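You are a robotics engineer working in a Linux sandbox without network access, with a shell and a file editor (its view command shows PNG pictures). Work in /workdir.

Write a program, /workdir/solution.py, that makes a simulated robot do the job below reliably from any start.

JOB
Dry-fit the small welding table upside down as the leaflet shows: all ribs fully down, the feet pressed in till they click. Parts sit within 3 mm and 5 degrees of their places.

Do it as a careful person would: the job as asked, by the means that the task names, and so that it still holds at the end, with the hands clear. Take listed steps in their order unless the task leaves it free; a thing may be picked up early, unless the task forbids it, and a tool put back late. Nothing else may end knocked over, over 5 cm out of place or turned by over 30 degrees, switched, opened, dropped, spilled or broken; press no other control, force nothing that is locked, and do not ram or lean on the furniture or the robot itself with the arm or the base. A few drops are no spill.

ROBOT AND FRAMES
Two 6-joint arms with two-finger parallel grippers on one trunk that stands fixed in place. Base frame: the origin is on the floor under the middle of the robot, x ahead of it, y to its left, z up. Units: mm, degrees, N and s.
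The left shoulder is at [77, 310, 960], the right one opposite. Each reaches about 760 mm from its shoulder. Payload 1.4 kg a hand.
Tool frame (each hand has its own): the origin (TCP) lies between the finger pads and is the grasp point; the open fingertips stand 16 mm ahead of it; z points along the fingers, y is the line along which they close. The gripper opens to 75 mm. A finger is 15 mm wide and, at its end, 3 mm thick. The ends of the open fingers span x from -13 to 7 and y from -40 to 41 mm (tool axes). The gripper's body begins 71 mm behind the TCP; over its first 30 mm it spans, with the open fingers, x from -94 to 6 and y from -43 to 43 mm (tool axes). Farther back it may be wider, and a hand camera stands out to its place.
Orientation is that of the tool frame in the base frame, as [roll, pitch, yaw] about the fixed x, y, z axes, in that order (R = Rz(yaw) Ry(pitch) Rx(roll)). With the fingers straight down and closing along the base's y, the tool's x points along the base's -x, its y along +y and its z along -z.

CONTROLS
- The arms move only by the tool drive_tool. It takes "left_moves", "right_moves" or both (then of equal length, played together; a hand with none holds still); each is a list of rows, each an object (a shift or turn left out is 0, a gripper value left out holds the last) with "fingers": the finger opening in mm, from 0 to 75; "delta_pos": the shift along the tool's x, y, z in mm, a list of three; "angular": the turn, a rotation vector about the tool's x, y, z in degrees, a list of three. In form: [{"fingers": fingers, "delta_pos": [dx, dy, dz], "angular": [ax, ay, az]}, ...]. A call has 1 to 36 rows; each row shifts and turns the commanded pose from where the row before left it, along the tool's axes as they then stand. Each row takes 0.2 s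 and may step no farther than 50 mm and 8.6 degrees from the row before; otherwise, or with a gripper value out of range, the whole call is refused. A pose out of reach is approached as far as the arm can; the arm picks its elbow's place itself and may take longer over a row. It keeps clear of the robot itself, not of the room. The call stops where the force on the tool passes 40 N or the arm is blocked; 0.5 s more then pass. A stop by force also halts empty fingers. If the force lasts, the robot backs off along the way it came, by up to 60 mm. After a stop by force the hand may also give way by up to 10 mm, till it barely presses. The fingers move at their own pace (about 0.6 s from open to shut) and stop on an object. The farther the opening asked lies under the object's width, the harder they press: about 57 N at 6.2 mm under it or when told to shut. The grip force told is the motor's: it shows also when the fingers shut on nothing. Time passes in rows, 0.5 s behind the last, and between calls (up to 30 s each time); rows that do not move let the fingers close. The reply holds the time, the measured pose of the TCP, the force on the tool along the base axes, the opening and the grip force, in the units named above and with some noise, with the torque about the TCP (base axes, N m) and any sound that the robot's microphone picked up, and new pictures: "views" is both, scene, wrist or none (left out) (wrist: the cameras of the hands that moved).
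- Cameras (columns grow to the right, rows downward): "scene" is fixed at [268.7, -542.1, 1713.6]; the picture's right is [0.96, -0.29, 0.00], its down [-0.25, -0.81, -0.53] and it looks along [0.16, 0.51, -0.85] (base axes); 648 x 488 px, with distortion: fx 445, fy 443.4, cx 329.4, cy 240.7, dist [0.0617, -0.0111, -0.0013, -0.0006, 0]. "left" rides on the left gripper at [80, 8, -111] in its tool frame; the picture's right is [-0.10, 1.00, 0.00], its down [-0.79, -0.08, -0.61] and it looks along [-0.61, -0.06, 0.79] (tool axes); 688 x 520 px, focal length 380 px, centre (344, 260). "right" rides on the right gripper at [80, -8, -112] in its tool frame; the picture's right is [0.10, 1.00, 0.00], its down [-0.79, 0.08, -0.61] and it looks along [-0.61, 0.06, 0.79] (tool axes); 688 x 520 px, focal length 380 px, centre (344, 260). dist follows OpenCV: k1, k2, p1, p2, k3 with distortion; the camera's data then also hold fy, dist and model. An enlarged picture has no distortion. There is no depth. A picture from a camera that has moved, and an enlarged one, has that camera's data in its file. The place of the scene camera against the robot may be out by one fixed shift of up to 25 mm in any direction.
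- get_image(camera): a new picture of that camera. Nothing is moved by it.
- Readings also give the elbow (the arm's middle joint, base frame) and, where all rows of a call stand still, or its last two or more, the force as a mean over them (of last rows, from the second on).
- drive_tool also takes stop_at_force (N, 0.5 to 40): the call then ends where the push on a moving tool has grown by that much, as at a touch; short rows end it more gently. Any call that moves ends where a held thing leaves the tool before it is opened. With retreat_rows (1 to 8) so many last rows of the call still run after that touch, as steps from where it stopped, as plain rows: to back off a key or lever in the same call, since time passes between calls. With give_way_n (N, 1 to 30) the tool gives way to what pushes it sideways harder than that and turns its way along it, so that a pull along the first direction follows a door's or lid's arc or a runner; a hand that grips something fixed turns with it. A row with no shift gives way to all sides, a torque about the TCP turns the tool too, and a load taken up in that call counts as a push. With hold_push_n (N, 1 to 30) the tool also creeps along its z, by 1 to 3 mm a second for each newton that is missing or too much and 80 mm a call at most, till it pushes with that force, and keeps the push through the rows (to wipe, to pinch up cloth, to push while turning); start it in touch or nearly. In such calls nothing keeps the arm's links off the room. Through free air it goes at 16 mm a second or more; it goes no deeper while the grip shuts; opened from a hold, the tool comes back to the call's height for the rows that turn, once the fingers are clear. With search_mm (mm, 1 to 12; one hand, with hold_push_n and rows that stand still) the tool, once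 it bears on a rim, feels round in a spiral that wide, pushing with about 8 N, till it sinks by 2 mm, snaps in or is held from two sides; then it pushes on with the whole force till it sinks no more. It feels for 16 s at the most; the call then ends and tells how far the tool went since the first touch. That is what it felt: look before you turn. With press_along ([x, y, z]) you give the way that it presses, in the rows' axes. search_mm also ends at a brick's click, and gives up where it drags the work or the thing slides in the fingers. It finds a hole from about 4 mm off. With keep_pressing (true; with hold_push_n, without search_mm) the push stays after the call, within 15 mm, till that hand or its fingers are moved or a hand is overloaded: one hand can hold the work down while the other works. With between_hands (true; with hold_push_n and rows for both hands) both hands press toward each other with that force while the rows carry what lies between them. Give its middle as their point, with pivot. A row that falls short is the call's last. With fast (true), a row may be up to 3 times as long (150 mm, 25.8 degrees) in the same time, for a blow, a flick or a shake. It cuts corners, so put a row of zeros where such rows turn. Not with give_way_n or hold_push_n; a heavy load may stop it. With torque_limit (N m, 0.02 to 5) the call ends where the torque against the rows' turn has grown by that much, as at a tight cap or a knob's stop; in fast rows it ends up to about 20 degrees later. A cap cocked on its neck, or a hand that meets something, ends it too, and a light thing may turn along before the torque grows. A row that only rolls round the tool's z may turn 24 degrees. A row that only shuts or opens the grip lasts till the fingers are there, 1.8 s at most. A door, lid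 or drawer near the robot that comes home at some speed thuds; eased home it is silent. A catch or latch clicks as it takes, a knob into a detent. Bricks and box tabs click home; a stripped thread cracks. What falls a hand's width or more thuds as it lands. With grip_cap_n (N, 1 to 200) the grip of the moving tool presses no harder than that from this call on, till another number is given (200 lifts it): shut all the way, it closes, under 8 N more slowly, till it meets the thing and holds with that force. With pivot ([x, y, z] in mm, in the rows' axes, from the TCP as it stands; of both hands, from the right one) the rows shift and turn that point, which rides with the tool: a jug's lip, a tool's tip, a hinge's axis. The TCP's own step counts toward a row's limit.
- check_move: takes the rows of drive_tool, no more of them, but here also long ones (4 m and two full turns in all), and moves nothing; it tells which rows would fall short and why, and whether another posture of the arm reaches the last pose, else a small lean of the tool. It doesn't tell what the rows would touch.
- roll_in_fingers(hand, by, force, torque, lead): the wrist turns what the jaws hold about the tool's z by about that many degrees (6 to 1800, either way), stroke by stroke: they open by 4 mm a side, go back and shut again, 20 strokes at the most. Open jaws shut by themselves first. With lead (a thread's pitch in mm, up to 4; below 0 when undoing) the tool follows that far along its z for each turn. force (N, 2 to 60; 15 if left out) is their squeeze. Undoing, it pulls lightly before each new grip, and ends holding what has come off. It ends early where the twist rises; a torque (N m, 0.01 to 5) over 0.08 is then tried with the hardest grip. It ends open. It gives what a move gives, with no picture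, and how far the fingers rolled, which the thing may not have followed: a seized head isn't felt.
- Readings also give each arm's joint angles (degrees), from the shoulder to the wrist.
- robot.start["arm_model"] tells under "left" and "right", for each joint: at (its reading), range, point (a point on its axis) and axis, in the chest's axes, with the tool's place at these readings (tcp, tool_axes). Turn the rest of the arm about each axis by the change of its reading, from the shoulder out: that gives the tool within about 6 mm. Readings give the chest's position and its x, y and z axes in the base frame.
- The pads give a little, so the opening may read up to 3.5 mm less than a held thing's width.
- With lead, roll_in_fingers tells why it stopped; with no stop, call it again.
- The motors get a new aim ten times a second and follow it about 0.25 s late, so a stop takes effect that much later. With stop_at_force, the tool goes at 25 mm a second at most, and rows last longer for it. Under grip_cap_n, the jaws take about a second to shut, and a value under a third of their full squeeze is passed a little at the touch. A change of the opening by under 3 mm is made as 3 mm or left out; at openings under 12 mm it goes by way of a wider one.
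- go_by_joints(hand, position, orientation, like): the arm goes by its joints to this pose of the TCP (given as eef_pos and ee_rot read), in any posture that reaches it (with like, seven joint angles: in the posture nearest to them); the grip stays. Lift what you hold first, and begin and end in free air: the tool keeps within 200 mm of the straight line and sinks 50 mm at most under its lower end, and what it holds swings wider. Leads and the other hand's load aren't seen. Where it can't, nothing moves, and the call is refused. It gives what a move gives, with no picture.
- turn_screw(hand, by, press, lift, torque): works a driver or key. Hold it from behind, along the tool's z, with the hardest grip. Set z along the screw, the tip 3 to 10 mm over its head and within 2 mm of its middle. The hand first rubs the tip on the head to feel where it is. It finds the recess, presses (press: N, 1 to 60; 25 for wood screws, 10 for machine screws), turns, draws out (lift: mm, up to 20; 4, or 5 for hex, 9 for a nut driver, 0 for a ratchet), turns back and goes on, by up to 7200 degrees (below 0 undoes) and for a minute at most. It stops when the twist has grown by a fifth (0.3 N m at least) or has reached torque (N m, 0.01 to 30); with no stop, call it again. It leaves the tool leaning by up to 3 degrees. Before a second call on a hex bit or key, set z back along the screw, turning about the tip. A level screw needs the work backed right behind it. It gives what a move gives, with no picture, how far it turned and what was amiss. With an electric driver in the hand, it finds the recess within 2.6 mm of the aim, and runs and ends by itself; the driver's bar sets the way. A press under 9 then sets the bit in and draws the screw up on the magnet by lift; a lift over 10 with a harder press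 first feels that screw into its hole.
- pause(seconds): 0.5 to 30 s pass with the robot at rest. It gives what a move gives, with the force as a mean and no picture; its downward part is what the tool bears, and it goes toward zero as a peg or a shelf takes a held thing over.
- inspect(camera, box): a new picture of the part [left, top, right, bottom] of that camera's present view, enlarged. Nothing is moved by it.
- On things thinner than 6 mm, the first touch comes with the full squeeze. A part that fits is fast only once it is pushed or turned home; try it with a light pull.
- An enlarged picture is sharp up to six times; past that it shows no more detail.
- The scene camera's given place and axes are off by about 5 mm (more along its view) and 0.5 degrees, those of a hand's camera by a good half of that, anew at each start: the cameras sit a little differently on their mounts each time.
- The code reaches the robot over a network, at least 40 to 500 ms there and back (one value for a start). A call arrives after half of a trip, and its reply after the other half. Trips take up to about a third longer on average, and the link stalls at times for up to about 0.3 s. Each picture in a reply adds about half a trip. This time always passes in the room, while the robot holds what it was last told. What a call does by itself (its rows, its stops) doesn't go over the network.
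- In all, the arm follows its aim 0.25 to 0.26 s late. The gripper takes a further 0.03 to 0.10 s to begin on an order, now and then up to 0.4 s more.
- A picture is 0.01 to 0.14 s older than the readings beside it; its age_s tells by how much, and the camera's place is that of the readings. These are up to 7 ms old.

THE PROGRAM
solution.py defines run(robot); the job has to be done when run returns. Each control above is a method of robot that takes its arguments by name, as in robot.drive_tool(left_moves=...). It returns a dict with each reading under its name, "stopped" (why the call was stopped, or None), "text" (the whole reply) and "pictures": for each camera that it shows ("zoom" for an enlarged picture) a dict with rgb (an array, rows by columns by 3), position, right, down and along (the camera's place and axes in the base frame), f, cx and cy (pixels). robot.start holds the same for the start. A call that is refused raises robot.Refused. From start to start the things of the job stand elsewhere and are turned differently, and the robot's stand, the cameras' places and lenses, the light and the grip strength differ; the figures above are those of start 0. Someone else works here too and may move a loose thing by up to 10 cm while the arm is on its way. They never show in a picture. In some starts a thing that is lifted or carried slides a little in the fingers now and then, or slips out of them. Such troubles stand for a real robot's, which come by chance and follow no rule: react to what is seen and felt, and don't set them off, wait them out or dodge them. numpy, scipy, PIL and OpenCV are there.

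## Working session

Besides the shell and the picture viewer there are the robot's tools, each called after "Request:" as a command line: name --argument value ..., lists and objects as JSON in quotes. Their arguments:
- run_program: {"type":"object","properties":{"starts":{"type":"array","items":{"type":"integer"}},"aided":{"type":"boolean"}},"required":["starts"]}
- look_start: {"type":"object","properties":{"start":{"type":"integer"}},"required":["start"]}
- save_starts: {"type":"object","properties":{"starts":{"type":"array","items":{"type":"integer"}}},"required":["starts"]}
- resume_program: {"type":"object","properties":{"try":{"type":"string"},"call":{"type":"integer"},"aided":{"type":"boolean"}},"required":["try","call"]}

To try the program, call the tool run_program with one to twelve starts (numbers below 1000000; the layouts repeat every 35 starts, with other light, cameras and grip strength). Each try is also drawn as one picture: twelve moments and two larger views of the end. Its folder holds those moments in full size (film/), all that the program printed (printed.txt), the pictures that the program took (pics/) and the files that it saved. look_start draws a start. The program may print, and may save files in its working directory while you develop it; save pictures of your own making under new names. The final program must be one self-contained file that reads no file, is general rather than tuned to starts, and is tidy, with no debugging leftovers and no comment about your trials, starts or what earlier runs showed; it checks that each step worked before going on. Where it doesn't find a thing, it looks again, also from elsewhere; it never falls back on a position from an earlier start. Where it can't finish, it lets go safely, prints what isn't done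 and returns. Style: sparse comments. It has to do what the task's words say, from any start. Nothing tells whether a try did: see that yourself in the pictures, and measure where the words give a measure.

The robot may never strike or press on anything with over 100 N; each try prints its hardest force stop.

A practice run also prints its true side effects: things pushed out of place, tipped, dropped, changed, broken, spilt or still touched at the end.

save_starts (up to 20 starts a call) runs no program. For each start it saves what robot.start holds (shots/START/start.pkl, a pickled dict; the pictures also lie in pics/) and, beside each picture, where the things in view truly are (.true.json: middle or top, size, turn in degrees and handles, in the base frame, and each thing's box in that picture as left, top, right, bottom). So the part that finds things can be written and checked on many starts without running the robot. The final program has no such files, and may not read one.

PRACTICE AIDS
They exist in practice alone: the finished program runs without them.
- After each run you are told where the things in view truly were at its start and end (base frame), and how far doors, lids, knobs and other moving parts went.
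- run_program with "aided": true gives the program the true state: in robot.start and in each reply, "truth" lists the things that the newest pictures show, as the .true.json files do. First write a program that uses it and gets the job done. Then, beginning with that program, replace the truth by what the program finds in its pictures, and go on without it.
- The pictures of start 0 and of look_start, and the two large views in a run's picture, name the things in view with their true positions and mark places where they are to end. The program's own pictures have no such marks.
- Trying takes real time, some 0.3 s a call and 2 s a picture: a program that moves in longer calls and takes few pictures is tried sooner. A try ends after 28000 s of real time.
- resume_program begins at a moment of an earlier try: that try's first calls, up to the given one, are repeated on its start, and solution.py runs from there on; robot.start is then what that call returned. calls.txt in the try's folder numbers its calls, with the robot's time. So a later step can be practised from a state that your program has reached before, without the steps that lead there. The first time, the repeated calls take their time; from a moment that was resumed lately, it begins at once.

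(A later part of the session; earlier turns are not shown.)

```bash
cd /workdir && cat src/job.py
```

```text
SURVEY = [(330, 130, -35, 12), (400, 200, -100, 10), (190, 60, -10, 0), (300, -20, 35, 12), (430, 250, 0, 28),
          (450, 480, -60, 15), (320, 330, 0, 15), (300, 300, 75, 5), (200, 520, -10, 10), (150, 330, 0, 0)]


def level(T):
    return frame(T[:3, 3], (0, 0, yaw_of(T)))


class Job:
    def __init__(self, robot):
        self.robot, self.scene = robot, Scene()
        self.arms = [Arm(robot, hand) for hand in ('left', 'right')]
        self.arms[0].partner, self.arms[1].partner = self.arms[::-1]
        self.busy, self.placed_at, self.setbacks = None, np.eye(4), 0

    # Moving about

    @staticmethod
    def parking(arm):
        return down((360, arm.side * 390, 1000) if arm.held else (270, arm.side * 430, 1005), 0, 10)

    def reach(self, arm, T, fingers=None, settle=False):
        """Takes the tool to a pose if there is a free way."""
        held = arm.held and (arm.held.shape, arm.held.T)
        space = Space(self.scene.parts(), arm.partner.balls())
        way = route(arm, space, arm.joints_for(T), max(arm.gap, fingers or 0), held, self.scene.inland)
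        note('go', arm.hand, way and len(way[0]), way and way[1].min())
        if way and not arm.travel(*way, fingers, settle):
            raise Trouble('the arm was stopped on its way')
        return bool(way)

    def park(self, arm):
        """The other arm may have to go first."""
        for each in (arm, arm.partner, arm):
            if self.reach(each, self.parking(each), None if each.held else 0) and each is arm:
                return
        raise Trouble('no free way')

    def go(self, arm, T, fingers=None, settle=False):
        if not self.reach(arm, T, fingers, settle):
            self.park(arm.partner)
            if not self.reach(arm, T, fingers, settle):
                raise Trouble('no free way')

    def make_room(self, arm, poses):
        """Parks the other arm if it is at work, or near any of these tool poses."""
        other, poses = arm.partner, np.array(poses)
        balls = arm_balls(arm, arm.aim(poses), poses, 50, arm.held and (arm.held.shape, arm.held.T))
        if other is self.busy or Space([], other.balls()).clearance(*balls, 0).min() < 25:
            self.park(other)
        self.busy = arm

    def watch(self, holder, pose):
        """Has the other arm look from the side at the place that a held part is going to."""
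        arm = holder.partner
        centre, view = self.scene.plate.T[:3, 3], arm.sample
        poses = np.array([down(centre + rotm((0, 0, arm.side * bearing)) @ (away, 0, up), arm.side * bearing + 180 + aside, lean)
                          for bearing in range(70, 151, 16) for away in (260, 310) for up in (190, 240)
                          for aside in (-30, 0, 30) for lean in (0, 15, 30)])
        poses = np.vstack([poses[arm.room(arm.aim(poses)) > 8], arm.tool.T[None]])
        free = np.ones(len(poses), bool)
        for T in (holder.tool.T, pose @ inv(holder.held.T)):
            space = Space(self.scene.parts(), arm_balls(holder, holder.aim(T), T, 50, (holder.held.shape, holder.held.T)))
            free &= space.around(arm, arm.aim(poses), poses, 0) > 30
        cameras = poses @ arm.mount
        points = [apply(pose, hull_balls(holder.held.shape)[::4, :3]) + z * UP for z in (0, 70)]
        points = np.vstack(points + [apply(self.scene.plate.T, SHAPES['plate'].pieces[::8, :3])])
        seen = view.shows(view.pixels(apply(np.linalg.inv(cameras), points)), 12).mean(1)
        ray = pose[:3, 3] - cameras[:, :3, 3]
        side_on = np.abs(ray @ pose[:3, 1]) / np.linalg.norm(ray, axis=1) * KINDS[holder.held.kind].rib
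        score = np.where(free, 3 * seen + side_on - np.linalg.norm(ray, axis=1) / 600, -9)
        score[-1] += 0.25
        for i in np.argsort(-score)[:4]:
            note('watch', score[i], seen[i], side_on[i], poses[i, :3, 3])
            if i == len(poses) - 1 or free[i] and self.reach(arm, poses[i], 0, settle=True):
                break

    # Seeing

    @staticmethod
    def outlook(arm, x, y, yaw, lean):
        """A tool pose high over the bench that has the camera as near above a place as the arm can bring it."""
        T = down((0, 0, 980), yaw, lean)
        T[:2, 3] = (x, y) - apply(T, arm.mount[:3, 3])[:2]
        while arm.room(arm.aim(T)) < 4:
            T[:2, 3] += 0.02 * (arm.base[:2] + (200, 0) - T[:2, 3])
        return T

    def tour(self, arm, shift=0):
        """Pictures of one arm's side of the bench, the first of them with open fingers."""
        arm.grip(75)
        shots = [(arm.picture(), arm.tool.reading, arm.gap)]
        for x, y, yaw, lean in SURVEY:
            arm.swing(self.outlook(arm, x + shift, arm.side * (y + shift), arm.side * (yaw - shift / 2), lean), 0)
            shots.append((arm.picture(), arm.tool.reading, arm.gap))
        arm.swing(self.parking(arm))
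        return shots

    def circle(self, centre):
        """Pictures of one spot on the bench from several sides, taken by the nearer arm."""
        arm, views = self.arms[int(centre[1] < 0)], []
        poses = np.array([down((0, 0, 0), yaw, lean) for yaw in range(-150, 151, 15) for lean in (-10, 0, 10, 20, 30)])
        rays = (poses @ arm.mount)[:, :3, :3] @ (0, -0.28, 0.96)
        poses = shifted(poses, (*centre[:2], BENCH + 20) - 290 * rays - (poses @ arm.mount)[:, :3, 3])
        self.park(arm.partner)
        q = arm.aim(poses)
        apart = np.where((arm.room(q) > 5) & (Space(self.scene.parts()).around(arm, q, poses, 0) > 25), 2 - rays[:, 2], 0)
        chosen = []
        while len(chosen) < 6 and apart.max() > 0.08:
            chosen.append(apart.argmax())
            apart = np.minimum(apart, np.linalg.norm(rays - rays[chosen[-1]], axis=1))
        for i in sorted(chosen):
            if self.reach(arm, poses[i], 0, settle=True):
                views.append(arm.view((arm.picture(), arm.tool.reading, arm.gap)))
        self.busy = arm
        return views

    def survey(self, shift):
        views = []
        for arm in self.arms:
            arm.swing(self.parking(arm))
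        for arm in self.arms:
            shots = self.tour(arm, shift)
            shut = {**shots[1][0], 'rgb': np.median([s[0]['rgb'] for s in shots[1:6]], 0).astype(np.uint8)}
            arm.mount = true_mount(arm.mount, [(shut, 0), (shots[0][0], 75)])
            views += [arm.view(shot) for shot in shots]
            arm.sample = views[-1]
        if not self.scene.calibrate(views):
            raise Trouble('the plate was not found')
        self.scene.furnish(views)
        for kind in KINDS:
            self.scene.gather(views, kind)
        self.scene.add_racks()
        for arm in self.arms:
            arm.expect(arm.tool, *arm.tool.reading)

    def look_again(self, shift):
        """Finds the plate anew and, with both hands free, the loose parts too."""
        scene, free = self.scene, [arm for arm in self.arms if not arm.held]
        for arm in self.arms:
            self.park(arm)
        views = [arm.view(shot) for arm in free for shot in self.tour(arm, shift)]
        if not scene.find_plate(views):
            raise Trouble('the plate was not found')
        for arm in free:
            scene.learn_from([v for v in views if v.arm is arm], scene.plate)
            arm.expect(arm.tool, *arm.tool.reading)
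        if len(free) == 2:
            scene.review(views)
            for part in list(scene.lost):
                scene.seek(views, part, part.T)
            for kind in KINDS:
                scene.gather(views, kind)
            scene.add_racks()

    def search(self, part):
        """Looks for a lost part from close by: where it last was, and on later searches round that place."""
        scene, n = self.scene, part.searches
        near = shifted(part.T, rotm((0, 0, 137 * n)) @ (-100 * (n > 0), 0, 0))
        part.searches += 1
        views = self.circle(apply(near, part.shape.hull.mean(0)))
        if not views:
            raise Trouble('a part was not found')
        scene.learn_from(views, scene.plate)
        scene.review(views)
        if scene.seek(views, part, near):
            scene.review(views)
        elif n % 3 == 1:
            raise Trouble('a part was not found')

    def spot(self, arm, part):
        """Finds a loose part anew from close by."""
        T = part.T
        for rest, _ in KINDS[part.kind].rests:
            if abs(rest[2, 3] - T[2, 3]) < 3.5 and rest[2, :3] @ T[2, :3] > 0.995:
                T = shifted(T, (rest[2, 3] - T[2, 3]) * UP)
        part.expect(T, KINDS[part.kind].doubt(T, 2))
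        sets = fit([arm.view()], [part], [part], self.scene.parts())
        share, count = agreement(sets)
        note('spot', part.kind, share, count, agreement(sets, least=0.65)[0], twist(inv(T) @ part.T), sets)
        if share < 0.6 or count < 8 or agreement(sets, least=0.65)[0] < 0.2:
            part.T = T
            raise Lost(part)

    def sight_plate(self, arm, view, doubt=0.5):
        """Fits the hand and the plate, with all that is on it, to each other."""
        scene, plate = self.scene, self.scene.plate
        before, reading = plate.T, arm.tool.reading
        for shift in (doubt, 4 * doubt + 2):
            plate.expect(before, spread(shift, shift, 0.01, 0.002, 0.002, shift / 3))
            arm.expect(arm.tool, *reading)
            sets = fit([view], [plate] + scene.fitted, [arm.tool, plate], self.screens())
            share, count = agreement(sets)
            note('plate', share, count, surprise(arm.tool), twist(inv(arm.tool.T0) @ arm.tool.T), twist(inv(before) @ plate.T)[[0, 1, 5]], sets)
            if share > 0.62 and count > 20 and surprise(arm.tool) < 60:
                arm.learn(arm.tool)
                return True
        plate.T = before
        arm.expect(arm.tool, *reading)
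        return False

    def screens(self):
        return self.scene.parts() + [a.held for a in self.arms if a.held]

    def sight_held(self, arm, views):
        """Finds how the held part lies in the fingers; it may have slid."""
        part = arm.held
        T, cov = part.T, part.post + pivoting(inv(part.T), spread(0.6, 0.2, 0.6, 0.3, 0.6, 0.2))
        tries = []
        for slid in (0, 1):
            part.expect(T, cov + slid * pivoting(inv(T), spread(6, 0.3, 6, 0.5, 7, 0.5)))
            sets = fit(views, [part], [part], self.screens())
            share, count = agreement(sets)
            note('held', part.kind, share, count, twist(inv(T) @ part.T), np.sqrt(np.diag(part.post)), sets)
            tries.append((share * (count > 4) - 0.05 * slid, part.T, part.post))
            if share > 0.93 and count > 4:
                break
        share, *found = max(tries, key=lambda t: t[0])
        part.expect(*(found if share > 0.6 else (T, cov)))
        return share > 0.6

    def sight(self, arm, pressed=False):
        """Finds the hand and what it holds against the plate, with the other hand's camera too."""
        scene, other = self.scene, arm.partner
        views = [arm.view(), other.view()]
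        views[1].cover(*arm_balls(arm, arm.q, arm.tool.T, arm.gap))
        aside = self.sight_plate(other, views[1])
        if pressed:
            arm.tool.expect(arm.tool.T, arm.tool.cov + spread(2, 2, 2, 0.5, 0.5, 0.5))
            sets = fit(views[:1], [scene.plate] + scene.fitted, [arm.tool], self.screens())
            note('pressed', agreement(sets), twist(inv(arm.tool.T0) @ arm.tool.T), sets)
        elif not self.sight_plate(arm, views[0]) and not aside:
            return False
        return self.sight_held(arm, views[:1 + aside])

    # Sliding the plate

    def grip_plate(self, arm, grasp, gap):
        """Sets the fingertips into two holes and pinches the web between them."""
        plate, tips = self.scene.plate, (1, 0, 13)
        for _ in range(4):
            arm.hold_still(shifted(plate.T @ grasp, 9 * UP), tips)
            self.sight_plate(arm, arm.view())
            T = plate.T @ grasp
            arm.hold_still(shifted(T, 7 * UP), tips, 0.6)
            arm.line(T, step=2, settle=True)
            note('in holes', twist(inv(plate.T) @ arm.tool.T @ inv(grasp)))
            if (apply(arm.tool.T, tips) - apply(T, tips))[2] > 1.3:
                arm.bear(np.array([T] * 17), tips, circling(17, 2) - 2 * UP, 0, 0.8)
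                note('circled', twist(inv(plate.T) @ arm.tool.T @ inv(grasp)))
            arm.bear(np.array([T] * 3), tips, -2 * UP)
            arm.grip(20)
            note('web', arm.gap, twist(inv(plate.T) @ arm.tool.T @ inv(grasp)))
            if gap - 16 < arm.gap < gap - 2:
                return
            arm.grip(gap - 3)
            arm.line(shifted(T, 15 * UP), step=3)
            arm.grip(gap)
        arm.line(shifted(T, 40 * UP))
        raise Trouble('the fingers missed the holes')

    def slide(self, arm, grasp, gap, target):
        plate = self.scene.plate
        self.make_room(arm, [plate.T @ grasp, target @ grasp])
        self.go(arm, shifted(plate.T @ grasp, 40 * UP), gap, settle=True)
        if not self.sight_plate(arm, arm.view()):
            raise Trouble('the plate is not where it was')
        self.grip_plate(arm, grasp, gap)
        force, torque, tips = np.array([0, 0, -2.0]), 0.0, (1, 0, 13)
        for _ in range(45):
            left = twist(inv(plate.T) @ target)
            size = max(np.linalg.norm(left[:2]), 3 * abs(left[5]))
            if size < 6:
                break
            poses = between(plate.T, target, np.linspace(0, min(12 / size, 1), 4)[1:]) @ grasp
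            arm.bear(poses, tips, force, torque)
            now = level(arm.tool.T @ inv(grasp))
            plate.T = shifted(now, (plate.T[2, 3] - now[2, 3]) * UP)
            force[:2] += 0.12 * (apply(poses[-1], tips) - apply(arm.tool.T, tips))[:2]
            force[:2] *= min(1, 22 / np.linalg.norm(force[:2]))
            torque = np.clip(torque + 0.08 * yaw_of(poses[-1] @ inv(arm.tool.T)), -2, 2)
            note('drag', twist(inv(plate.T) @ target)[[0, 1, 5]], force, torque, twist(inv(plate.T) @ arm.tool.T @ inv(grasp))[2:5], arm.gap)
        arm.bear(np.array([plate.T @ grasp] * 4), tips, force * np.linspace(1, 0, 4)[:, None], 0, 1)
        arm.grip(gap)
        arm.line(shifted(plate.T @ grasp, 40 * UP), step=4, settle=True)
        if not self.sight_plate(arm, arm.view(), 3):
            raise Trouble('the plate is not where it was')

    # Picking and placing

    def take(self, hop):
        """From a pose short of the grasp, closes the fingers on a part."""
        arm, part, way = hop.arm, hop.part, KINDS[hop.part.kind]
        T, tips, askew = hop.tool, (1, 0, 16), hop.skew * (0, 0, 0, 1, 1, 1) / 2
        arm.hold_still(T @ BACK, within=2)
        arm.line(T, step=5, settle=True)
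        if apply(T, tips)[2] < BENCH + 4:
            arm.bear(np.array([T] * 5), tips, -1.5 * UP, 0, 0.5)
        note('at grasp', twist(inv(T) @ arm.tool.T))
        arm.grip(0)
        note('gripped', arm.gap, twist(inv(T) @ arm.tool.T))
        if not max(0.85 * hop.width - 5, 1) < arm.gap < hop.width + 3.5 + np.linalg.norm(askew):
            arm.grip(hop.opening)
            arm.line(T @ BACK)
            raise Lost(part)
        off = twist(inv(arm.tool.T) @ T)
        play = spread(1.2, 0.6, 1.1, 0.7, 1.2, 0.6 if way.rib else 2) + np.outer(askew, askew) + spread(1, 0, 1, 1, 1, 1) * hop.skew.any() * 5
        part.parent, arm.held, arm.load = arm.tool, part, way.weight
        part.expect(frame(off[:3] * (1, 0, 1), off[3:] * (0, 1, 0) - askew[3:]) @ inv(hop.grasp), pivoting(hop.grasp, play))

    def pick(self, hop):
        arm, part, way = hop.arm, hop.part, KINDS[hop.part.kind]
        part.T = hop.source
        self.make_room(arm, [hop.tool] + ([] if hop.final or hop.target is None else [hop.target @ hop.grasp]))
        self.go(arm, hop.tool @ BACK, hop.opening, settle=True)
        self.spot(arm, part)
        hop.source = level(part.T) if way.rib and part.T[2, 2] > 0.975 and abs(part.T[2, 0]) < 0.05 else part.T
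        self.take(hop)
        self.scene.loose.remove(part)
        arm.line(shifted(hop.tool, way.lift * UP), step=5)

    def stand_up(self, arm):
        """Sets the held part down upright, if need be by way of the other hand."""
        part, way = arm.held, KINDS[arm.held.kind]
        self.sight_held(arm, [arm.view()])
        station = station_for(self.scene, arm, way, inv(part.T))
        if station is None and self.hand_over(arm):
            arm = arm.partner
            station = station_for(self.scene, arm, way, inv(part.T))
        if station is None:
            self.lay_down(arm)
        else:
            self.set_down(arm, station)

    def hand_over(self, giver):
        """Passes a part to the other hand, which takes it by its top."""
        taker, part, way = giver.partner, giver.held, KINDS[giver.held.kind]
        self.park(taker)
        pose, grasp = meeting(self.scene, giver, way, inv(part.T), giver.gap + 1) or (None, None)
        if pose is None or not self.reach(giver, pose @ inv(part.T), settle=True):
            return False
        self.sight_held(giver, [giver.view()])
        if not self.reach(taker, part.world @ grasp @ BACK, way.opening, settle=True):
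            return False
        offered = Part(part.kind, part.world, pivoting(frame(part.shape.hull.mean(0)), spread(3, 3, 3, 1, 1, 1)))
        sets = fit([taker.view()], [offered], [offered])
        note('offered', agreement(sets), twist(inv(part.world) @ offered.T), sets)
        try:
            self.take(Hop(0, taker, part, offered.T if agreement(sets)[0] > 0.55 else part.world, grasp))
        except Lost:
            return False
        giver.held, giver.load = None, 0.0
        giver.grip(opening_for(giver.gap))
        giver.line(giver.tool.T @ BACK)
        self.park(giver)
        self.sight_held(taker, [taker.view()])
        return True

    def lay_down(self, arm):
        """Puts the held part on the bare bench, any way up."""
        part = arm.held
        for T in lay_bys(self.scene, arm):
            if self.reach(arm, shifted(T, 30 * UP)):
                arm.line(T, step=4, settle=True)
                self.scene.lose(part)
                arm.held, arm.load = None, 0.0
                arm.grip(min(round(arm.gap) + 20, 75))
                arm.line(shifted(T, 50 * UP))
                return
        raise Trouble('there is no room to set a part down')

    def release(self, arm, pose):
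        part, way = arm.held, KINDS[arm.held.kind]
        T = pose @ inv(part.T)
        part.T, part.parent, arm.held, arm.load = pose, None, None, 0.0
        arm.line(T, settle=True)
        note('letting go', twist(inv(T) @ arm.tool.T))
        arm.grip(way.opening)
        arm.line(T @ BACK, step=6, settle=True)
        return part

    def set_down(self, arm, pose):
        seat = Seat(arm, Node(np.eye(4)), pose)
        self.go(arm, seat.tool(25), settle=True)
        self.sight_held(arm, [arm.view()])
        seat.land()
        self.scene.loose.append(self.release(arm, level(arm.held.world)))

    def insert(self, arm, place):
        part, plate, way = arm.held, self.scene.plate, KINDS[arm.held.kind]
        seat, arm.clicked = Seat(arm, plate, place), False
        self.make_room(arm, [seat.tool(0), seat.tool(way.hover + 20)])
        above = seat.tool(way.hover + 20)
        self.go(arm, above if arm.room(arm.joints_for(above)) > 6 else seat.tool(way.hover - 2), settle=True)
        self.watch(arm, seat.pose(0))
        if not self.sight(arm):
            raise Trouble('the part or the plate is out of sight')
        for attempt in range(4):
            seat.poise(1.5)
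            self.sight(arm)
            seat.poise(0.8)
            seat.enter()
            seat.lower(5 if part.kind == 'foot' else 2.5)
            self.sight(arm, pressed=True)
            note('seen', seat.offset())
            if seat.offset()[2] < (7 if part.kind == 'foot' else 2.6) and not seat.astray():
                break
            seat.back_out()
        else:
            raise Jammed('a part does not go in')
        if part.kind == 'foot' and not seat.press():
            seat.back_out()
            raise Jammed('a foot does not click')
        self.release(arm, seat.pose(0))
        part.T, part.parent = place, plate
        self.scene.fitted.append(part)
        self.check(arm, part)

    def check(self, arm, newest):
        """Looks whether the parts on the plate sit in their places; one that does not counts as loose again."""
        scene, other = self.scene, arm.partner
        views = [arm.view(), other.view()]
        views[1].cover(*arm.balls())
        views = [view for view in views if self.sight_plate(view.arm, view)]
        if not views:
            raise Trouble('the plate is out of sight')
        sets = [Edges(view, scene.fitted, scene.parts()) for view in views]
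        for edges in sets:
            edges.search(6, 4)
        for part in [p for p in scene.fitted if p.kind == newest.kind != 'foot']:
            share, count = agreement(sets, [part])
            if part is newest or share < 0.65 and count > 15:
                self.check_seat(part, views)

    def check_seat(self, part, views):
        scene, place, shares = self.scene, part.T, []
        for rise, tilt, lean in ((0.3, 0.2, 0.5), (2, 0.6, 5)):
            part.expect(place, spread(0.4, 0.4, rise, tilt, tilt, 0.4) + leaning(lean) * (part.kind == 'long'))
            seen = fit(views, [part], [part], scene.parts())
            off, (share, count) = twist(inv(place) @ part.T), agreement(seen)
            note('check', part.kind, rise == 2, share, count, off, seen)
            shares.append(share)
        near = np.abs(off[:3]).max() < 2.4 and np.abs(off[3:]).max() < 3.5
        if count < 8 or max(shares) > 0.6 and (near or shares[0] > shares[1] - 0.08):
            part.T = place
            return
        scene.fitted.remove(part)
        part.T, part.parent = part.world, None
        scene.loose.append(part)
        if share <= 0.6:
            raise Trouble('a part has left its place')

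    # The job

    def open_places(self):
        """The places that are still empty, in the leaflet's order and within each step from far to near."""
        plate, fitted = self.scene.plate, self.scene.fitted
        return [(kind, place) for kind, slots in STEPS
                for place in sorted((KINDS[kind].places[i] for i in slots), key=lambda T: -(plate.T @ T)[0, 3] if plate else 0)
                if not any(np.allclose(p.T[:3, 3], place[:3, 3], atol=3) for p in fitted)]

    def bring_plate(self):
        """Slides the plate to where all its places are in reach, with any leg or foot in its way set aside first."""
        scene = self.scene
        plan = plan_slide(scene, self.arms)
        for part in in_the_way(scene, plan[-1]) if plan else ():
            swept = [Part('plate', T) for T in between(scene.plate.T, plan[-1], (0.5, 1))]
            scene.fixed += swept
            hop = hop_aside(scene, self.arms, part)
            del scene.fixed[-2:]
            if hop is None:
                raise Trouble('a part is in the way')
            note('ASIDE', part.kind, hop.source[:3, 3], hop.target[:3, 3])
            self.pick(hop)
            self.set_down(hop.arm, hop.target)
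        if plan:
            self.slide(*plan)
        self.placed_at = scene.plate.T

    def advance(self, kind, place):
        scene = self.scene
        checkpoint(self)
        for arm in self.arms:
            if arm.held:
                return self.stand_up(arm)
        for part in scene.lost:
            if not part.searches:
                return self.search(part)
        if not scene.fitted and len(scene.loose + scene.lost) < 18 and self.setbacks < 2:
            raise Trouble('a part was not found')
        if not scene.fitted and np.linalg.norm(scene.plate.T - self.placed_at) > 8:
            return self.bring_plate()
        hop = self.choose(kind, scene.plate.T @ place)
        if hop is None:
            for part in scene.lost:
                if part.kind == kind and part.searches < 12:
                    return self.search(part)
            raise Trouble('a part or its place is out of reach')
        note('HOP', kind, hop.arm.hand, hop.final, hop.cost, hop.source[:3, 3], hop.target is not None and hop.target[:3, 3], twist(hop.grasp @ FLIP)[[0, 4]], hop.width, hop.skew[[1, 3, 5]])
        turned = inv(scene.plate.T) @ hop.target if hop.final else None
        try:
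            self.pick(hop)
            if hop.final:
                self.insert(hop.arm, turned)
            elif hop.target is None:
                self.stand_up(hop.arm)
            else:
                self.set_down(hop.arm, hop.target)
        except Trouble as trouble:
            if not isinstance(trouble, Lost):
                KINDS[kind].avoid(hop.grasp)
            raise

    def choose(self, kind, goal):
        """The next hop. Parts that have fallen over or lie on the plate go first, as they may be in the way."""
        scene, rng = self.scene, np.random.default_rng(self.setbacks)
        parts = [p for p in scene.loose if p.kind == kind]
        for group in [[p] for p in parts if scene.on_plate(p) or p.T[2, 2] < 0.95] + [parts] * bool(parts):
            hop = next_hop(scene, self.arms, group, goal)
            for part in group:
                hop = hop or rescue_hop(scene, self.arms, part, rng)
            if hop:
                return hop

    def assemble(self):
        doubtful = False
        while self.setbacks < 20:
            try:
                shift = (0, -25, 25)[self.setbacks % 3]
                if self.scene.plate is None:
                    self.survey(shift)
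                elif doubtful:
                    self.look_again(shift)
                doubtful = False
                if not self.open_places():
                    break
                self.advance(*self.open_places()[0])
            except Lost as lost:
                note('TROUBLE', 'Lost', lost.args[0].kind, traceback.extract_tb(lost.__traceback__)[2].name)
                self.scene.lose(*lost.args)
                self.setbacks += 1
            except Trouble as trouble:
                note('TROUBLE', repr(trouble), traceback.extract_tb(trouble.__traceback__)[2:][:1])
                note(self.setbacks > CONF.get('most', 6) and 1 / 0)
                self.setbacks, doubtful = self.setbacks + 1, not isinstance(trouble, Jammed)
        for arm in self.arms:
            self.park(arm)


def run(robot):
    Job(robot).assemble()
```

```bash
cd /workdir && cat src/plan.py src/space.py
```

```text
APPROACH = 45.0
BACK = frame((0, 0, -APPROACH))


def tips_down(lean, depth):
    """The tool's pose with the fingers' ends at the origin and their lowest corner that deep."""
    T = down((0, 0, 0), 0, lean)
    return shifted(T, (-apply(T, (1, 0, 12))[0], 0, -depth - apply(T, [(-5, 0, 16), (8, 0, 16)])[:, 2].min()))


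def leaning(sigma):
    """The covariance of a rib that may lean about its lower edge."""
    v = sigma * np.array([0, -np.radians(44), 0, 1, 0, 0])
    return np.outer(v, v)


class Kind:
    """How the parts of one kind are found, gripped and placed. A part's origin is in the middle of its top."""

    def __init__(self, name, places, weight, opening, lift, depth, short, tilt, least, racked=0):
        self.name, self.places, self.count, self.shape = name, places, len(places), SHAPES[name]
        self.weight, self.opening, self.lift, self.depth, self.hover, self.least = weight, opening, lift, depth, depth + 9, least
        self.short, self.tilt = np.r_[short, 0], np.r_[tilt, 0]
        self.rib, self.width, self.height = bool(racked), 2 * self.shape.hull[1, 1], -self.shape.hull[0, 2]
        self.relay = 40 if self.rib else 14
        self.turns = spin(2, np.arange(0, 360, 180 if self.rib else 90))
        self.standing = frame((0, 0, BENCH + self.height))
        self.rests = [(self.standing, np.arange(0, 180, 1.5) if self.rib else range(0, 90, 10))]
        if self.rib:
            self.rests.insert(0, (frame((0, 0, BENCH + racked)), np.arange(-60, 60, 1.5)))
        offsets = {'long': (0, -14, 14, -52, 52), 'cross': (0, -14, 14, -28, 28)}.get(name, (0,))
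        leans = {'leg': (-10, 5, 20, 30, 40, 50, 60, 75), 'foot': (-15, 0, 12, 24, 35, 45)}.get(name, (-15, 0, 10, 20, 30, 40))
        self.grasps = np.array([self.grasp(u, lean) for u in offsets for lean in leans])
        self.awkward = np.array([(u / 22) ** 2 + ((lean - 8) / 22) ** 2 for u in offsets for lean in leans])

    def grasp(self, along, lean):
        if self.name == 'foot':
            return tips_down(lean, 8.5)
        T = down((0, 0, 0), 0, lean)
        return shifted(T, (along, 0, -13 if self.rib else -16) - apply(T, (0, 0, 5)))

    def odd_grasps(self):
        """Grasps from each side, for a part that has fallen over: the width that they span, their poses and their costs."""
        body = np.array([2 * self.shape.hull[1, 0], self.width, 44 if self.rib else self.height])
        for R in Rot.create_group('O').as_matrix():
            length, width, height = np.abs(R.T) @ body
            if max(width, height) < 50:
                face = frame((0, 0, -body[2] / 2), rotv(R)) @ frame((0, 0, height / 2))
                ways = [(u, lean, depth) for u in ((0, -14, 14, -28, 28, -41, 41) if length > 50 else (0,))
                        for lean in (-20, -5, 10, 25, 35, 45, 55) for depth in (4.6, 7, 10, 18, 25)
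                        if 6 * (min(height, width) > 5) + 3 < depth < height + 6]
                yield (width, np.array([face @ frame((u, 0, 0)) @ tips_down(lean, depth) for u, lean, depth in ways]),
                       np.array([(u / 16) ** 2 + (lean / 22) ** 2 + 50 / min(depth, 18) for u, lean, depth in ways]))

    def avoid(self, grasp):
        self.awkward += 3 * (np.abs(self.grasps - grasp).max((1, 2)) < 0.01)

    def doubt(self, T, shift):
        """The covariance, in its own axes, of a part at rest whose place is that unsure."""
        cov = pivoting(frame(self.shape.hull.mean(0), -rotv(T)), spread(shift, shift, 0.8, 0.6, 0.6, shift * (0.5 if self.rib else 2.5)))
        return cov + (spread(4 * shift, 0, 0, 0, 0, 0) + leaning(2.5)) * self.rib


CORNERS = [(a * 117.1, b * 67.1) for a in (-1, 1) for b in (-1, 1)]
KINDS = {k.name: k for k in (
    Kind('long', [frame((0, y, 44)) for y in LONG_Y], 1.65, 22, 36, 5.4, (0, 3), (0, 6), 0.35, 57),
    Kind('cross', [frame((x, 0, 44), (0, 0, 90)) for x in CROSS_X], 1.05, 22, 36, 44, (0, 0), (0, 0), 0.45, 52),
    Kind('leg', [frame((*c, 120)) for c in CORNERS], 0.7, 50, 20, 44, (1.5, 1.5), (3, 3), 0.17),
    Kind('foot', [frame((*c, 132)) for c in CORNERS], 0.15, 50, 20, 12, (1.3, 1.3), (3, 3), 0.3))}
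STEPS = [('long', (0, 1, 2, 3)), ('cross', (2, 3)), ('cross', (0, 1, 4, 5)), ('leg', (0, 1, 2, 3)), ('foot', (0, 1, 2, 3))]


def stages(T, lift):
    return np.array([T, T @ BACK, shifted(T, (0, 0, lift))])


def reach_cost(arm, S):
    q = arm.aim(S)
    room = arm.room(q).min(0)
    return q, np.where(room > 3, 60 / np.maximum(room, 3) ** 1.3 + 130 / (arm.stretch(q).min(0) + 0.1), np.inf)


def grasp_cost(arm, S, space, opening, floor=BENCH):
    q, cost = reach_cost(arm, S)
    for i in np.array_split(np.argwhere(np.isfinite(cost)), 1 + cost.size // 1500):
        i = tuple(i.T)
        clear = np.min([space.around(arm, q[k][i], S[k][i], opening, floor=floor) for k in range(len(S))], 0)
        cost[i] += np.where(clear > 2.5, 25 / np.maximum(clear, 2.5) ** 1.5, np.inf)
    return cost


def usable(arms, way, poses, space, lift, grasps=None):
    """The cost of each arm's grasps on a part at each of these poses, and the part's best turn for it."""
    S = stages(poses[:, None, None] @ way.turns[:, None] @ (way.grasps if grasps is None else grasps), lift)
    costs = np.stack([grasp_cost(arm, S, space, way.opening) + (way.awkward if grasps is None else 0) for arm in arms], 1)
    return costs.min(2), costs.argmin(2)


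class Hop:
    """One arm takes a part, turned into the pose source, with one grasp to the pose target.

    With a skew the hand stands that far off the grasp, and the closing fingers move the part.
    """

    def __init__(self, cost, arm, part, source, grasp, target=None, final=False, width=None, skew=np.zeros(6)):
        self.cost, self.arm, self.part, self.source, self.grasp, self.target, self.final = cost, arm, part, source, grasp, target, final
        self.skew, self.width, self.opening = skew, KINDS[part.kind].width, KINDS[part.kind].opening
        if width:
            self.width, self.opening = width, opening_for(width, skew)

    @property
    def tool(self):
        return self.source @ self.grasp @ frame(self.skew[:3], self.skew[3:])


def opening_for(width, skew=np.zeros(6)):
    return min(round(width + 14 + 2 * abs(skew[1]) + np.linalg.norm(skew[3:]) / 2), 75)


def stations(scene, way):
    """Places on the bare bench where a part can stand clear of everything."""
    xy = Grid((210, -420), (640, 460), 40 if way.rib else 32).xy.reshape(-1, 2)
    poses = np.array([frame((*p, 0), (0, 0, yaw)) for p in xy for yaw in range(0, 360 // len(way.turns), 30)]) @ way.standing
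    P = apply(poses, hull_balls(way.shape)[::3, :3])
    free = Space(scene.parts() + [STAND]).clearance(P, np.full(P.shape[1], 2.5), 0) > 22
    return poses[free & (scene.inland(P) > 22).all(1) & scene.mosaic.at(scene.bare, P).all(1)]


def next_hop(scene, arms, parts, goal):
    """The first hop of the cheapest way for one of these parts to its goal, if need be over stations on the bench."""
    way = KINDS[parts[0].kind]
    space = Space(scene.parts())
    ahead, turn = (x[0] for x in usable(arms, way, goal[None], space, way.hover))
    targets, final = goal @ way.turns[turn], np.ones(ahead.shape, bool)
    picks = [usable(arms, way, p.T[None], Space(scene.parts([p])), way.lift) for p in parts]
    begin = np.array([cost[0] for cost, _ in picks])
    if (begin + ahead).min() > begin.min() + ahead.min() + way.relay:
        poses = stations(scene, way)
        there, turn = usable(arms, way, poses, space, way.lift)
        for _ in range(2 if len(poses) else 0):
            through = there + (there + ahead).min((1, 2))[:, None, None] + way.relay
            best = through.argmin(0)
            better = through.min(0) < ahead
            via = poses[best] @ way.turns[np.take_along_axis(turn, best[None], 0)[0]]
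            ahead, targets, final = np.minimum(through.min(0), ahead), np.where(better[..., None, None], via, targets), final & ~better
    total = begin + ahead
    p, a, g = np.unravel_index(total.argmin(), total.shape)
    if np.isfinite(total[p, a, g]):
        return Hop(total[p, a, g], arms[a], parts[p], parts[p].T @ way.turns[picks[p][1][0, a, g]], way.grasps[g], targets[a, g], final[a, g])


def hop_aside(scene, arms, part):
    """The easiest hop that takes a part to some station."""
    way = KINDS[part.kind]
    poses = stations(scene, way)
    begin, first = usable(arms, way, part.T[None], Space(scene.parts([part])), way.lift)
    there, turn = usable(arms, way, poses, Space(scene.parts()), way.lift)
    s, a, g = np.unravel_index((begin + there).argmin(), there.shape)
    if np.isfinite((begin + there).min()):
        return Hop(0, arms[a], part, part.T @ way.turns[first[0, a, g]], way.grasps[g], poses[s] @ way.turns[turn[s, a, g]], False)


def station_for(scene, arm, way, grip):
    """Where an arm can best stand a part that it holds with this grip, or None."""
    poses = stations(scene, way)
    cost, turn = (x.ravel() for x in usable([arm], way, poses, Space(scene.parts()), way.lift, grip[None]))
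    if cost.min(initial=np.inf) < 30:
        return poses[cost.argmin()] @ way.turns[turn[cost.argmin()]]


def lay_bys(scene, arm):
    """Tool poses that have the held part just above the bare bench, the best first."""
    way, balls = KINDS[arm.held.kind], gripper_balls(round(arm.gap))
    body = apply(arm.held.T, hull_balls(way.shape)[:, :3])
    xy = Grid((210, -420), (640, 460), 40).xy.reshape(-1, 2)
    poses = np.array([down((*p, 0), yaw, lean) for p in xy for yaw in range(-90, 91, 45) for lean in (0, 20)])
    lowest = np.minimum(apply(poses, body)[..., 2].min(1) - 2.5, (apply(poses, balls[:, :3])[..., 2] - balls[:, 3]).min(1))
    poses = shifted(poses, np.outer(BENCH + 1 - lowest, UP))
    q, cost = reach_cost(arm, stages(poses, 30))
    clear = Space(scene.parts()).around(arm, q[0], poses, arm.gap + 20, (way.shape, arm.held.T), 0)
    cost += 100 / np.maximum(clear, 1) + 1000 * (scene.inland(apply(poses, body)).min(1) < 50)
    return [poses[i] for i in np.argsort(cost)[:5] if cost[i] < 100]


def meeting(scene, giver, way, grip, width):
    """Where a part that one arm holds can best be taken by the other: its pose and the new grasp, or None."""
    def hand(T, gap):
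        balls = gripper_balls(round(gap))
        return apply(T, balls[:, :3]), balls[:, 3]

    taker = giver.partner
    grasps, awkward = (way.turns[:, None] @ way.grasps).reshape(-1, 4, 4), np.tile(way.awkward, len(way.turns))
    backs = [frame((0, 0, -APPROACH * k)) for k in (0, 0.5, 1)]
    apart = np.min([Space([], hand(grip, width)).clearance(*hand(grasps @ back, way.opening), -1000) for back in backs]
                   + [Space([], hand(grip @ back, opening_for(width))).clearance(*hand(grasps, way.width), -1000) for back in backs], 0)
    grasps, awkward = grasps[apart > -3], (awkward + 40 / np.maximum(apart + 5, 1))[apart > -3]
    rng = np.random.default_rng(0)
    poses = np.tile(np.eye(4), (12000, 1, 1))
    poses[:, :3, :3] = Rot.from_quat(rng.normal(size=(len(poses), 4))).as_matrix()
    poses[:, :3, 3] = rng.uniform((300, -130, 920), (450, 130, 1060), (len(poses), 3))
    given = reach_cost(giver, np.array([poses @ grip @ back for back in backs[::2]]))[1]
    poses, given = poses[given < 6], given[given < 6]
    cost = reach_cost(taker, np.array([poses[:, None] @ grasps @ back for back in backs[::2]]))[1] + given[:, None] + awkward
    space = Space(scene.parts())
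    for i, g in zip(*np.unravel_index(np.argsort(cost, None)[:300], cost.shape)):
        A, B = (np.array([poses[i] @ G @ back for back in backs[::2]]) for G in (grip, grasps[g]))
        qa, qb = giver.aim(A), taker.aim(B)
        held = (way.shape, inv(grip))
        (Pa, ra), (Pb, rb) = arm_balls(giver, qa[0], A[0], width, held), arm_balls(taker, qb, B, way.opening)
        clear = min(space.around(giver, qa, A, width, held).min(), space.around(taker, qb, B, way.opening).min(),
                    Space([], (Pa[-10:], ra[-10:])).clearance(Pb, rb).min(), Space([], (Pa, ra)).clearance(Pb[:, -10:], rb[-10:]).min())
        if np.isfinite(cost[i, g]) and clear > 25 and Space([], (Pa, ra)).clearance(Pb[1:], rb)[0] > 2:
            note('meeting', cost[i, g], poses[i, :3, 3], (poses[i] @ grip)[:3, 2] * 10, (poses[i] @ grasps[g])[:3, 2] * 10)
            return poses[i], grasps[g]


def rescue_hop(scene, arms, part, rng):
    """A hop that takes up a part any way it can be had, so long as it can be stood up afterwards."""
    way, space, options = KINDS[part.kind], Space(scene.parts([part]), exact=True), []
    for width, grasps, awkward in way.odd_grasps():
        uphill = (part.T @ grasps[0])[2, 1]
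        skews = [(np.zeros(6), 0)]
        if not way.rib:
            skews += [(angle * np.eye(6)[axis], angle ** 2 / 20) for axis in (3, 5) for angle in (-28, -16, 16, 28)]
        elif width > 40 and abs(uphill) > 0.25:
            skews += [(np.eye(6)[1] * np.sign(uphill) * shift, shift) for shift in (8, 12)]
        for skew, extra in skews:
            S = stages(part.T @ grasps @ frame(skew[:3], skew[3:]), way.lift)
            for arm in arms:
                cost = grasp_cost(arm, S, space, opening_for(width, skew), BENCH - 3) + awkward + extra
                cost += grasp_cost(arm, S[:1], space, width + 2, BENCH - 3) / 10 + rng.uniform(0, 2, len(cost))
                options += [Hop(c, arm, part, part.T, g, width=width, skew=skew) for c, g in zip(cost, grasps) if np.isfinite(c)]
    for hop in sorted(options, key=lambda h: h.cost)[:12]:
        if meeting(scene, hop.arm, way, hop.grasp, hop.width) or station_for(scene, hop.arm, way, hop.grasp) is not None:
            return hop


def work_cost(scene, arms, poses):
    """How hard the whole job is to reach with the plate at each of these poses."""
    total, built = 0, [Part('plate', np.eye(4))]
    for name, slots in STEPS:
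        way = KINDS[name]
        picks = [usable(arms, way, p.T[None], Space([]), way.lift)[0][0] for p in scene.loose if p.kind == name]
        if not picks:
            continue
        begin = np.median([np.minimum(c, 500) - min(c.min(), 500) for c in picks], 0)
        begin = np.minimum(begin, way.relay) + way.awkward
        for i in slots:
            S = stages(way.places[i] @ way.turns[:, None] @ way.grasps, way.hover)
            balls = gripper_balls(way.opening)
            clear = Space(built).clearance(apply(S.reshape(-1, 4, 4), balls[:, :3]), balls[:, 3], -6).reshape(S.shape[:3]).min(0)
            turn, grasp = np.nonzero(clear > 3)
            T = poses[:, None] @ S[:, None, turn, grasp]
            total = total + np.minimum(np.min([reach_cost(arm, T)[1] + b[grasp] for arm, b in zip(arms, begin)], (0, 2)), 300)
        built += [Part(name, way.places[i]) for i in slots]
    return total


def between(A, B, shares):
    w = rotv(inv(A) @ B)
    return np.array([shifted(A @ frame(w=w * k), (B[:3, 3] - A[:3, 3]) * k) for k in shares])


def web_grasps():
    """Grips on the plate with a fingertip in each of two holes, and the opening at which the tips enter."""
    webs = [((x, 0), yaw, 47) for x in (-66, 0, 66) for yaw in (0, 180)]
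    webs += [((x, y), yaw, 63) for x in (-33, 33) for y in (-25, 25) for yaw in (90, 270)]
    return [(frame((*xy, 0), (0, 0, yaw)) @ tips_down(lean, 5), gap) for xy, yaw, gap in webs for lean in (5, 15, 25, 33)]


def in_the_way(scene, target):
    """The things that the plate would come near on its way to a pose."""
    balls = hull_balls(SHAPES['plate'])
    P = apply(between(scene.plate.T, target, np.linspace(0, 1, 7)), balls[:, :3])
    near = [Space([p]).clearance(P, balls[:, 3], 0) for p in scene.loose + scene.fixed]
    return [p for p, c in zip(scene.loose + scene.fixed, near) if c.min() < min(c[0] - 1, 12)]


def plan_slide(scene, arms):
    """Where to slide the plate so that all its places are in reach: (arm, grasp, opening, target), or None."""
    here = scene.plate.T
    moves = np.array([(x, y, a) for x in range(0, -201, -20) for y in range(-90, 91, 30) for a in range(-45, 46, 15)])
    poses = np.array([shifted(here @ frame(w=(0, 0, a)), (x, y, 0)) for x, y, a in moves])
    corners = apply(poses, [(*p, 0) for p in rect(300, 200)])
    keep = (scene.inland(corners).min(1) > -25) & (corners[..., 0].min(1) > STAND.shape.hull[1, 0] + 10) | ~moves.any(1)
    moves, poses = moves[keep], poses[keep]
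    cost = work_cost(scene, arms, poses) + moves.any(1) * 25 + np.hypot(*moves.T[:2]) / 5 + np.abs(moves[:, 2]) / 2
    best, plan = cost[~moves.any(1)][0], None
    grasps, gaps = zip(*web_grasps())
    for i in np.argsort(cost):
        if cost[i] >= best:
            break
        blocking = in_the_way(scene, poses[i])
        if any(p.kind not in ('leg', 'foot') for p in blocking):
            continue
        S = stages(between(here, poses[i], np.linspace(0, 1, 4))[:, None] @ np.array(grasps), 20).reshape(12, -1, 4, 4)
        space = Space(scene.parts(blocking + [scene.plate]))
        for arm in arms:
            q, effort = reach_cost(arm, S)
            for g in np.argsort(effort)[:4]:
                total = cost[i] + 20 * len(blocking) + 3 * effort[g]
                if total < best and space.around(arm, q[:, g], S[:, g], gaps[g], floor=0).min() > 8:
                    best, plan = total, (arm, grasps[g], gaps[g], poses[i])
    note('slide', cost[~moves.any(1)][0], cost.min(), best)
    return plan


@lru_cache
def gripper_balls(gap):
    """Balls (x, y, z, radius) that fill the fingers, the gripper's body and the camera, in the tool frame."""
    balls = []
    for z in (14.5, 11, 6.5, 1, -6, -15, -26, -38, -52):
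        back = np.interp(-z, (-16, 6, 31, 44, 52), (-5, -17, -42, -70, -94))
        r = np.interp(-z, (-16, 16, 58), (3, 7, 24)) / 2
        balls += [(x, side * (gap / 2 + r), z, r) for x in np.linspace(back + r, 8 - r, 3 + (z < 0) + (z < -30)) for side in (-1, 1)]
    balls += [(x, y, -80, 20) for x in (-75, -44, -12) for y in (-28, 0, 28)]
    balls += [(x, 0, -110, 13) for x in (0, 20, 40, 60)]
    return np.array(balls + [(-44, 0, -120, 34), (-44, 0, -166, 36), (88, 0, -111, 22)])


def hull_balls(shape):
    """Small balls along the edges of a shape's bounding box."""
    low, high = shape.hull + [[2.5], [-2.5]]
    P = np.stack(np.meshgrid(*[np.linspace(a, b, 1 + int(np.ceil((b - a) / 11))) for a, b in zip(low, high)]), -1).reshape(-1, 3)
    P = P[(np.isclose(P, low) | np.isclose(P, high)).sum(1) >= 2]
    return np.c_[P, np.full(len(P), 2.5)]


def arm_balls(arm, q, T, gap, held=None):
    """Centres and radii for the arm at the readings q, its tool being at T; held is (shape, pose in the hand)."""
    balls = gripper_balls(round(gap))
    if held:
        extra = hull_balls(held[0])
        balls = np.vstack([balls, np.c_[apply(held[1], extra[:, :3]), extra[:, 3]]])
    J = apply(arm.ends(arm.theta)[0], arm.joints(q))
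    upper, fore = np.linspace(0, 1, 4)[:-1, None], np.linspace(0, 1, 6)[:, None]
    links = [J[..., :1, :] * (1 - upper) + J[..., 1:2, :] * upper, J[..., 1:2, :] * (1 - fore) + J[..., 2:3, :] * fore,
             J[..., 3:, :] - 66 * arm.wrist(q)[..., None, :3, 0]]
    return np.concatenate([apply(T, balls[:, :3]), *links], -2), np.r_[balls[:, 3], [55] * 4, [44] * 6]


STAND = Part('stand', np.eye(4))


class Space:
    """What an arm has to keep clear of: the bench, parts as boxes, and the other arm as balls."""
    FAR = 40.0

    def __init__(self, parts, balls=None, exact=False):
        self.boxes = [(inv(p.world @ frame(box.mean(0))), np.ptp(box, axis=0) / 2)
                      for p in parts for box in ([p.shape.hull] if p.kind in KINDS and not exact else p.shape.boxes)]
        self.balls = balls

    def clearance(self, P, r, floor=BENCH):
        """The least distance of each pose's balls, up to FAR."""
        P = P.astype(np.float32)
        least = np.minimum((P[..., 2] - r).min(-1) - floor, self.FAR)
        low, high = (P - r[:, None]).min(-2), (P + r[:, None]).max(-2)
        for U, half in self.boxes:
            centre, reach = inv(U)[:3, 3], np.abs(U[:3, :3]).T @ half + self.FAR
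            near = np.flatnonzero(((low < centre + reach) & (high > centre - reach)).all(-1))
            if len(near):
                d = np.abs(apply(U.astype(np.float32), P[near])) - half
                d = np.sqrt((np.maximum(d, 0) ** 2).sum(-1)) + np.minimum(d.max(-1), 0)
                least[near] = np.minimum(least[near], (d - r).min(-1))
        if self.balls is not None:
            C, radii = self.balls
            for i in np.flatnonzero(((low < C.max(0) + 100) & (high > C.min(0) - 100)).all(-1)):
                least[i] = min(least[i], (cdist(P[i], C) - r[:, None] - radii).min() - 6)
        return least

    def around(self, arm, q, T, gap, held=None, floor=BENCH):
        """An arm's clearance at each of its postures, that of its hand from the robot's stand included."""
        P, r = arm_balls(arm, q, T, gap, held)
        return np.minimum(self.clearance(P, r, floor), Space([STAND]).clearance(P[:, :-10], r[:-10], 0))


def route(arm, space, goal, gap, held, inland):
    """A way from the arm's present joints to the goal's, as small steps with their clearance.

    It keeps high if it can, and a load away from the bench's edge.
    """
    def clearance(q):
        return space.around(arm, q, arm.pose(q, arm.USUAL), gap, held)

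    def risk(q):
        T = arm.pose(q, arm.USUAL)
        P, r = arm_balls(arm, q, T, gap, held)
        return np.clip(BENCH + 135 - (P[..., 2] - r).min(-1), 0, 30) + np.clip(150 - inland(T[:, :3, 3]), 0, 150) / 2 * bool(held)

    def steps(a, b):
        return np.linspace(a, b, 2 + int(np.linalg.norm((b - a) * arm.LEVER) / 12))

    def passable(q, clear):
        """Near its ends a way may be as narrow as they are."""
        return clear > np.minimum((at_ends - 1.5 + 0.1 * cdist(q * arm.LEVER, ends * arm.LEVER)).min(1), 7)

    ends = np.array([arm.q, goal])
    at_ends = clearance(ends)
    if at_ends[1] < 0 or arm.room(goal) < 0.5:
        return None
    poses, rng = [], np.random.default_rng(0)
    for T in arm.pose(ends, arm.USUAL):
        home = np.r_[arm.base[:2] - T[:2, 3], 0] / np.linalg.norm(arm.base[:2] - T[:2, 3])
        poses += [shifted(T, home * back + (0, 0, up)) for up in (30, 70, 120, 180) for back in (0, 40, 100, 180)]
        poses += [T @ frame((0, 0, -back)) for back in (40, 100)]
    for _ in range(40):
        az = rng.uniform(ends[:, 0].min() - 25, ends[:, 0].max() + 25)
        at = arm.base + rotm((0, 0, az)) @ (rng.uniform(200, 420), 0, rng.uniform(-30, 110))
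        poses.append(down(at, az + rng.uniform(-70, 70), rng.uniform(0, 45)))
    vias = arm.aim(np.array(poses))
    vias = vias[arm.room(vias) > 3]
    nodes = np.vstack([ends, vias[passable(vias, clearance(vias))]])
    cost = cdist(nodes * arm.LEVER, nodes * arm.LEVER) + 40
    known = {}
    for _ in range(400):
        total, before = dijkstra(cost, indices=0, return_predecessors=True)
        if total[1] > 1e6:
            break
        way = [1]
        while way[0]:
            way.insert(0, before[way[0]])
        legs = list(zip(way, way[1:]))
        if all(leg in known for leg in legs):
            return np.vstack([steps(nodes[a], nodes[b]) for a, b in legs]), np.concatenate([known[leg] for leg in legs])
        for a, b in set(legs) - set(known):
            q = steps(nodes[a], nodes[b])
            c = known[a, b] = clearance(q)
            known[b, a] = c[::-1]
            extra = (np.maximum(30 - c, 0) ** 2).sum() / 5 + risk(q).sum() if passable(q, c).all() else 1e7
            cost[a, b] = cost[b, a] = cost[a, b] + extra
    return None
```

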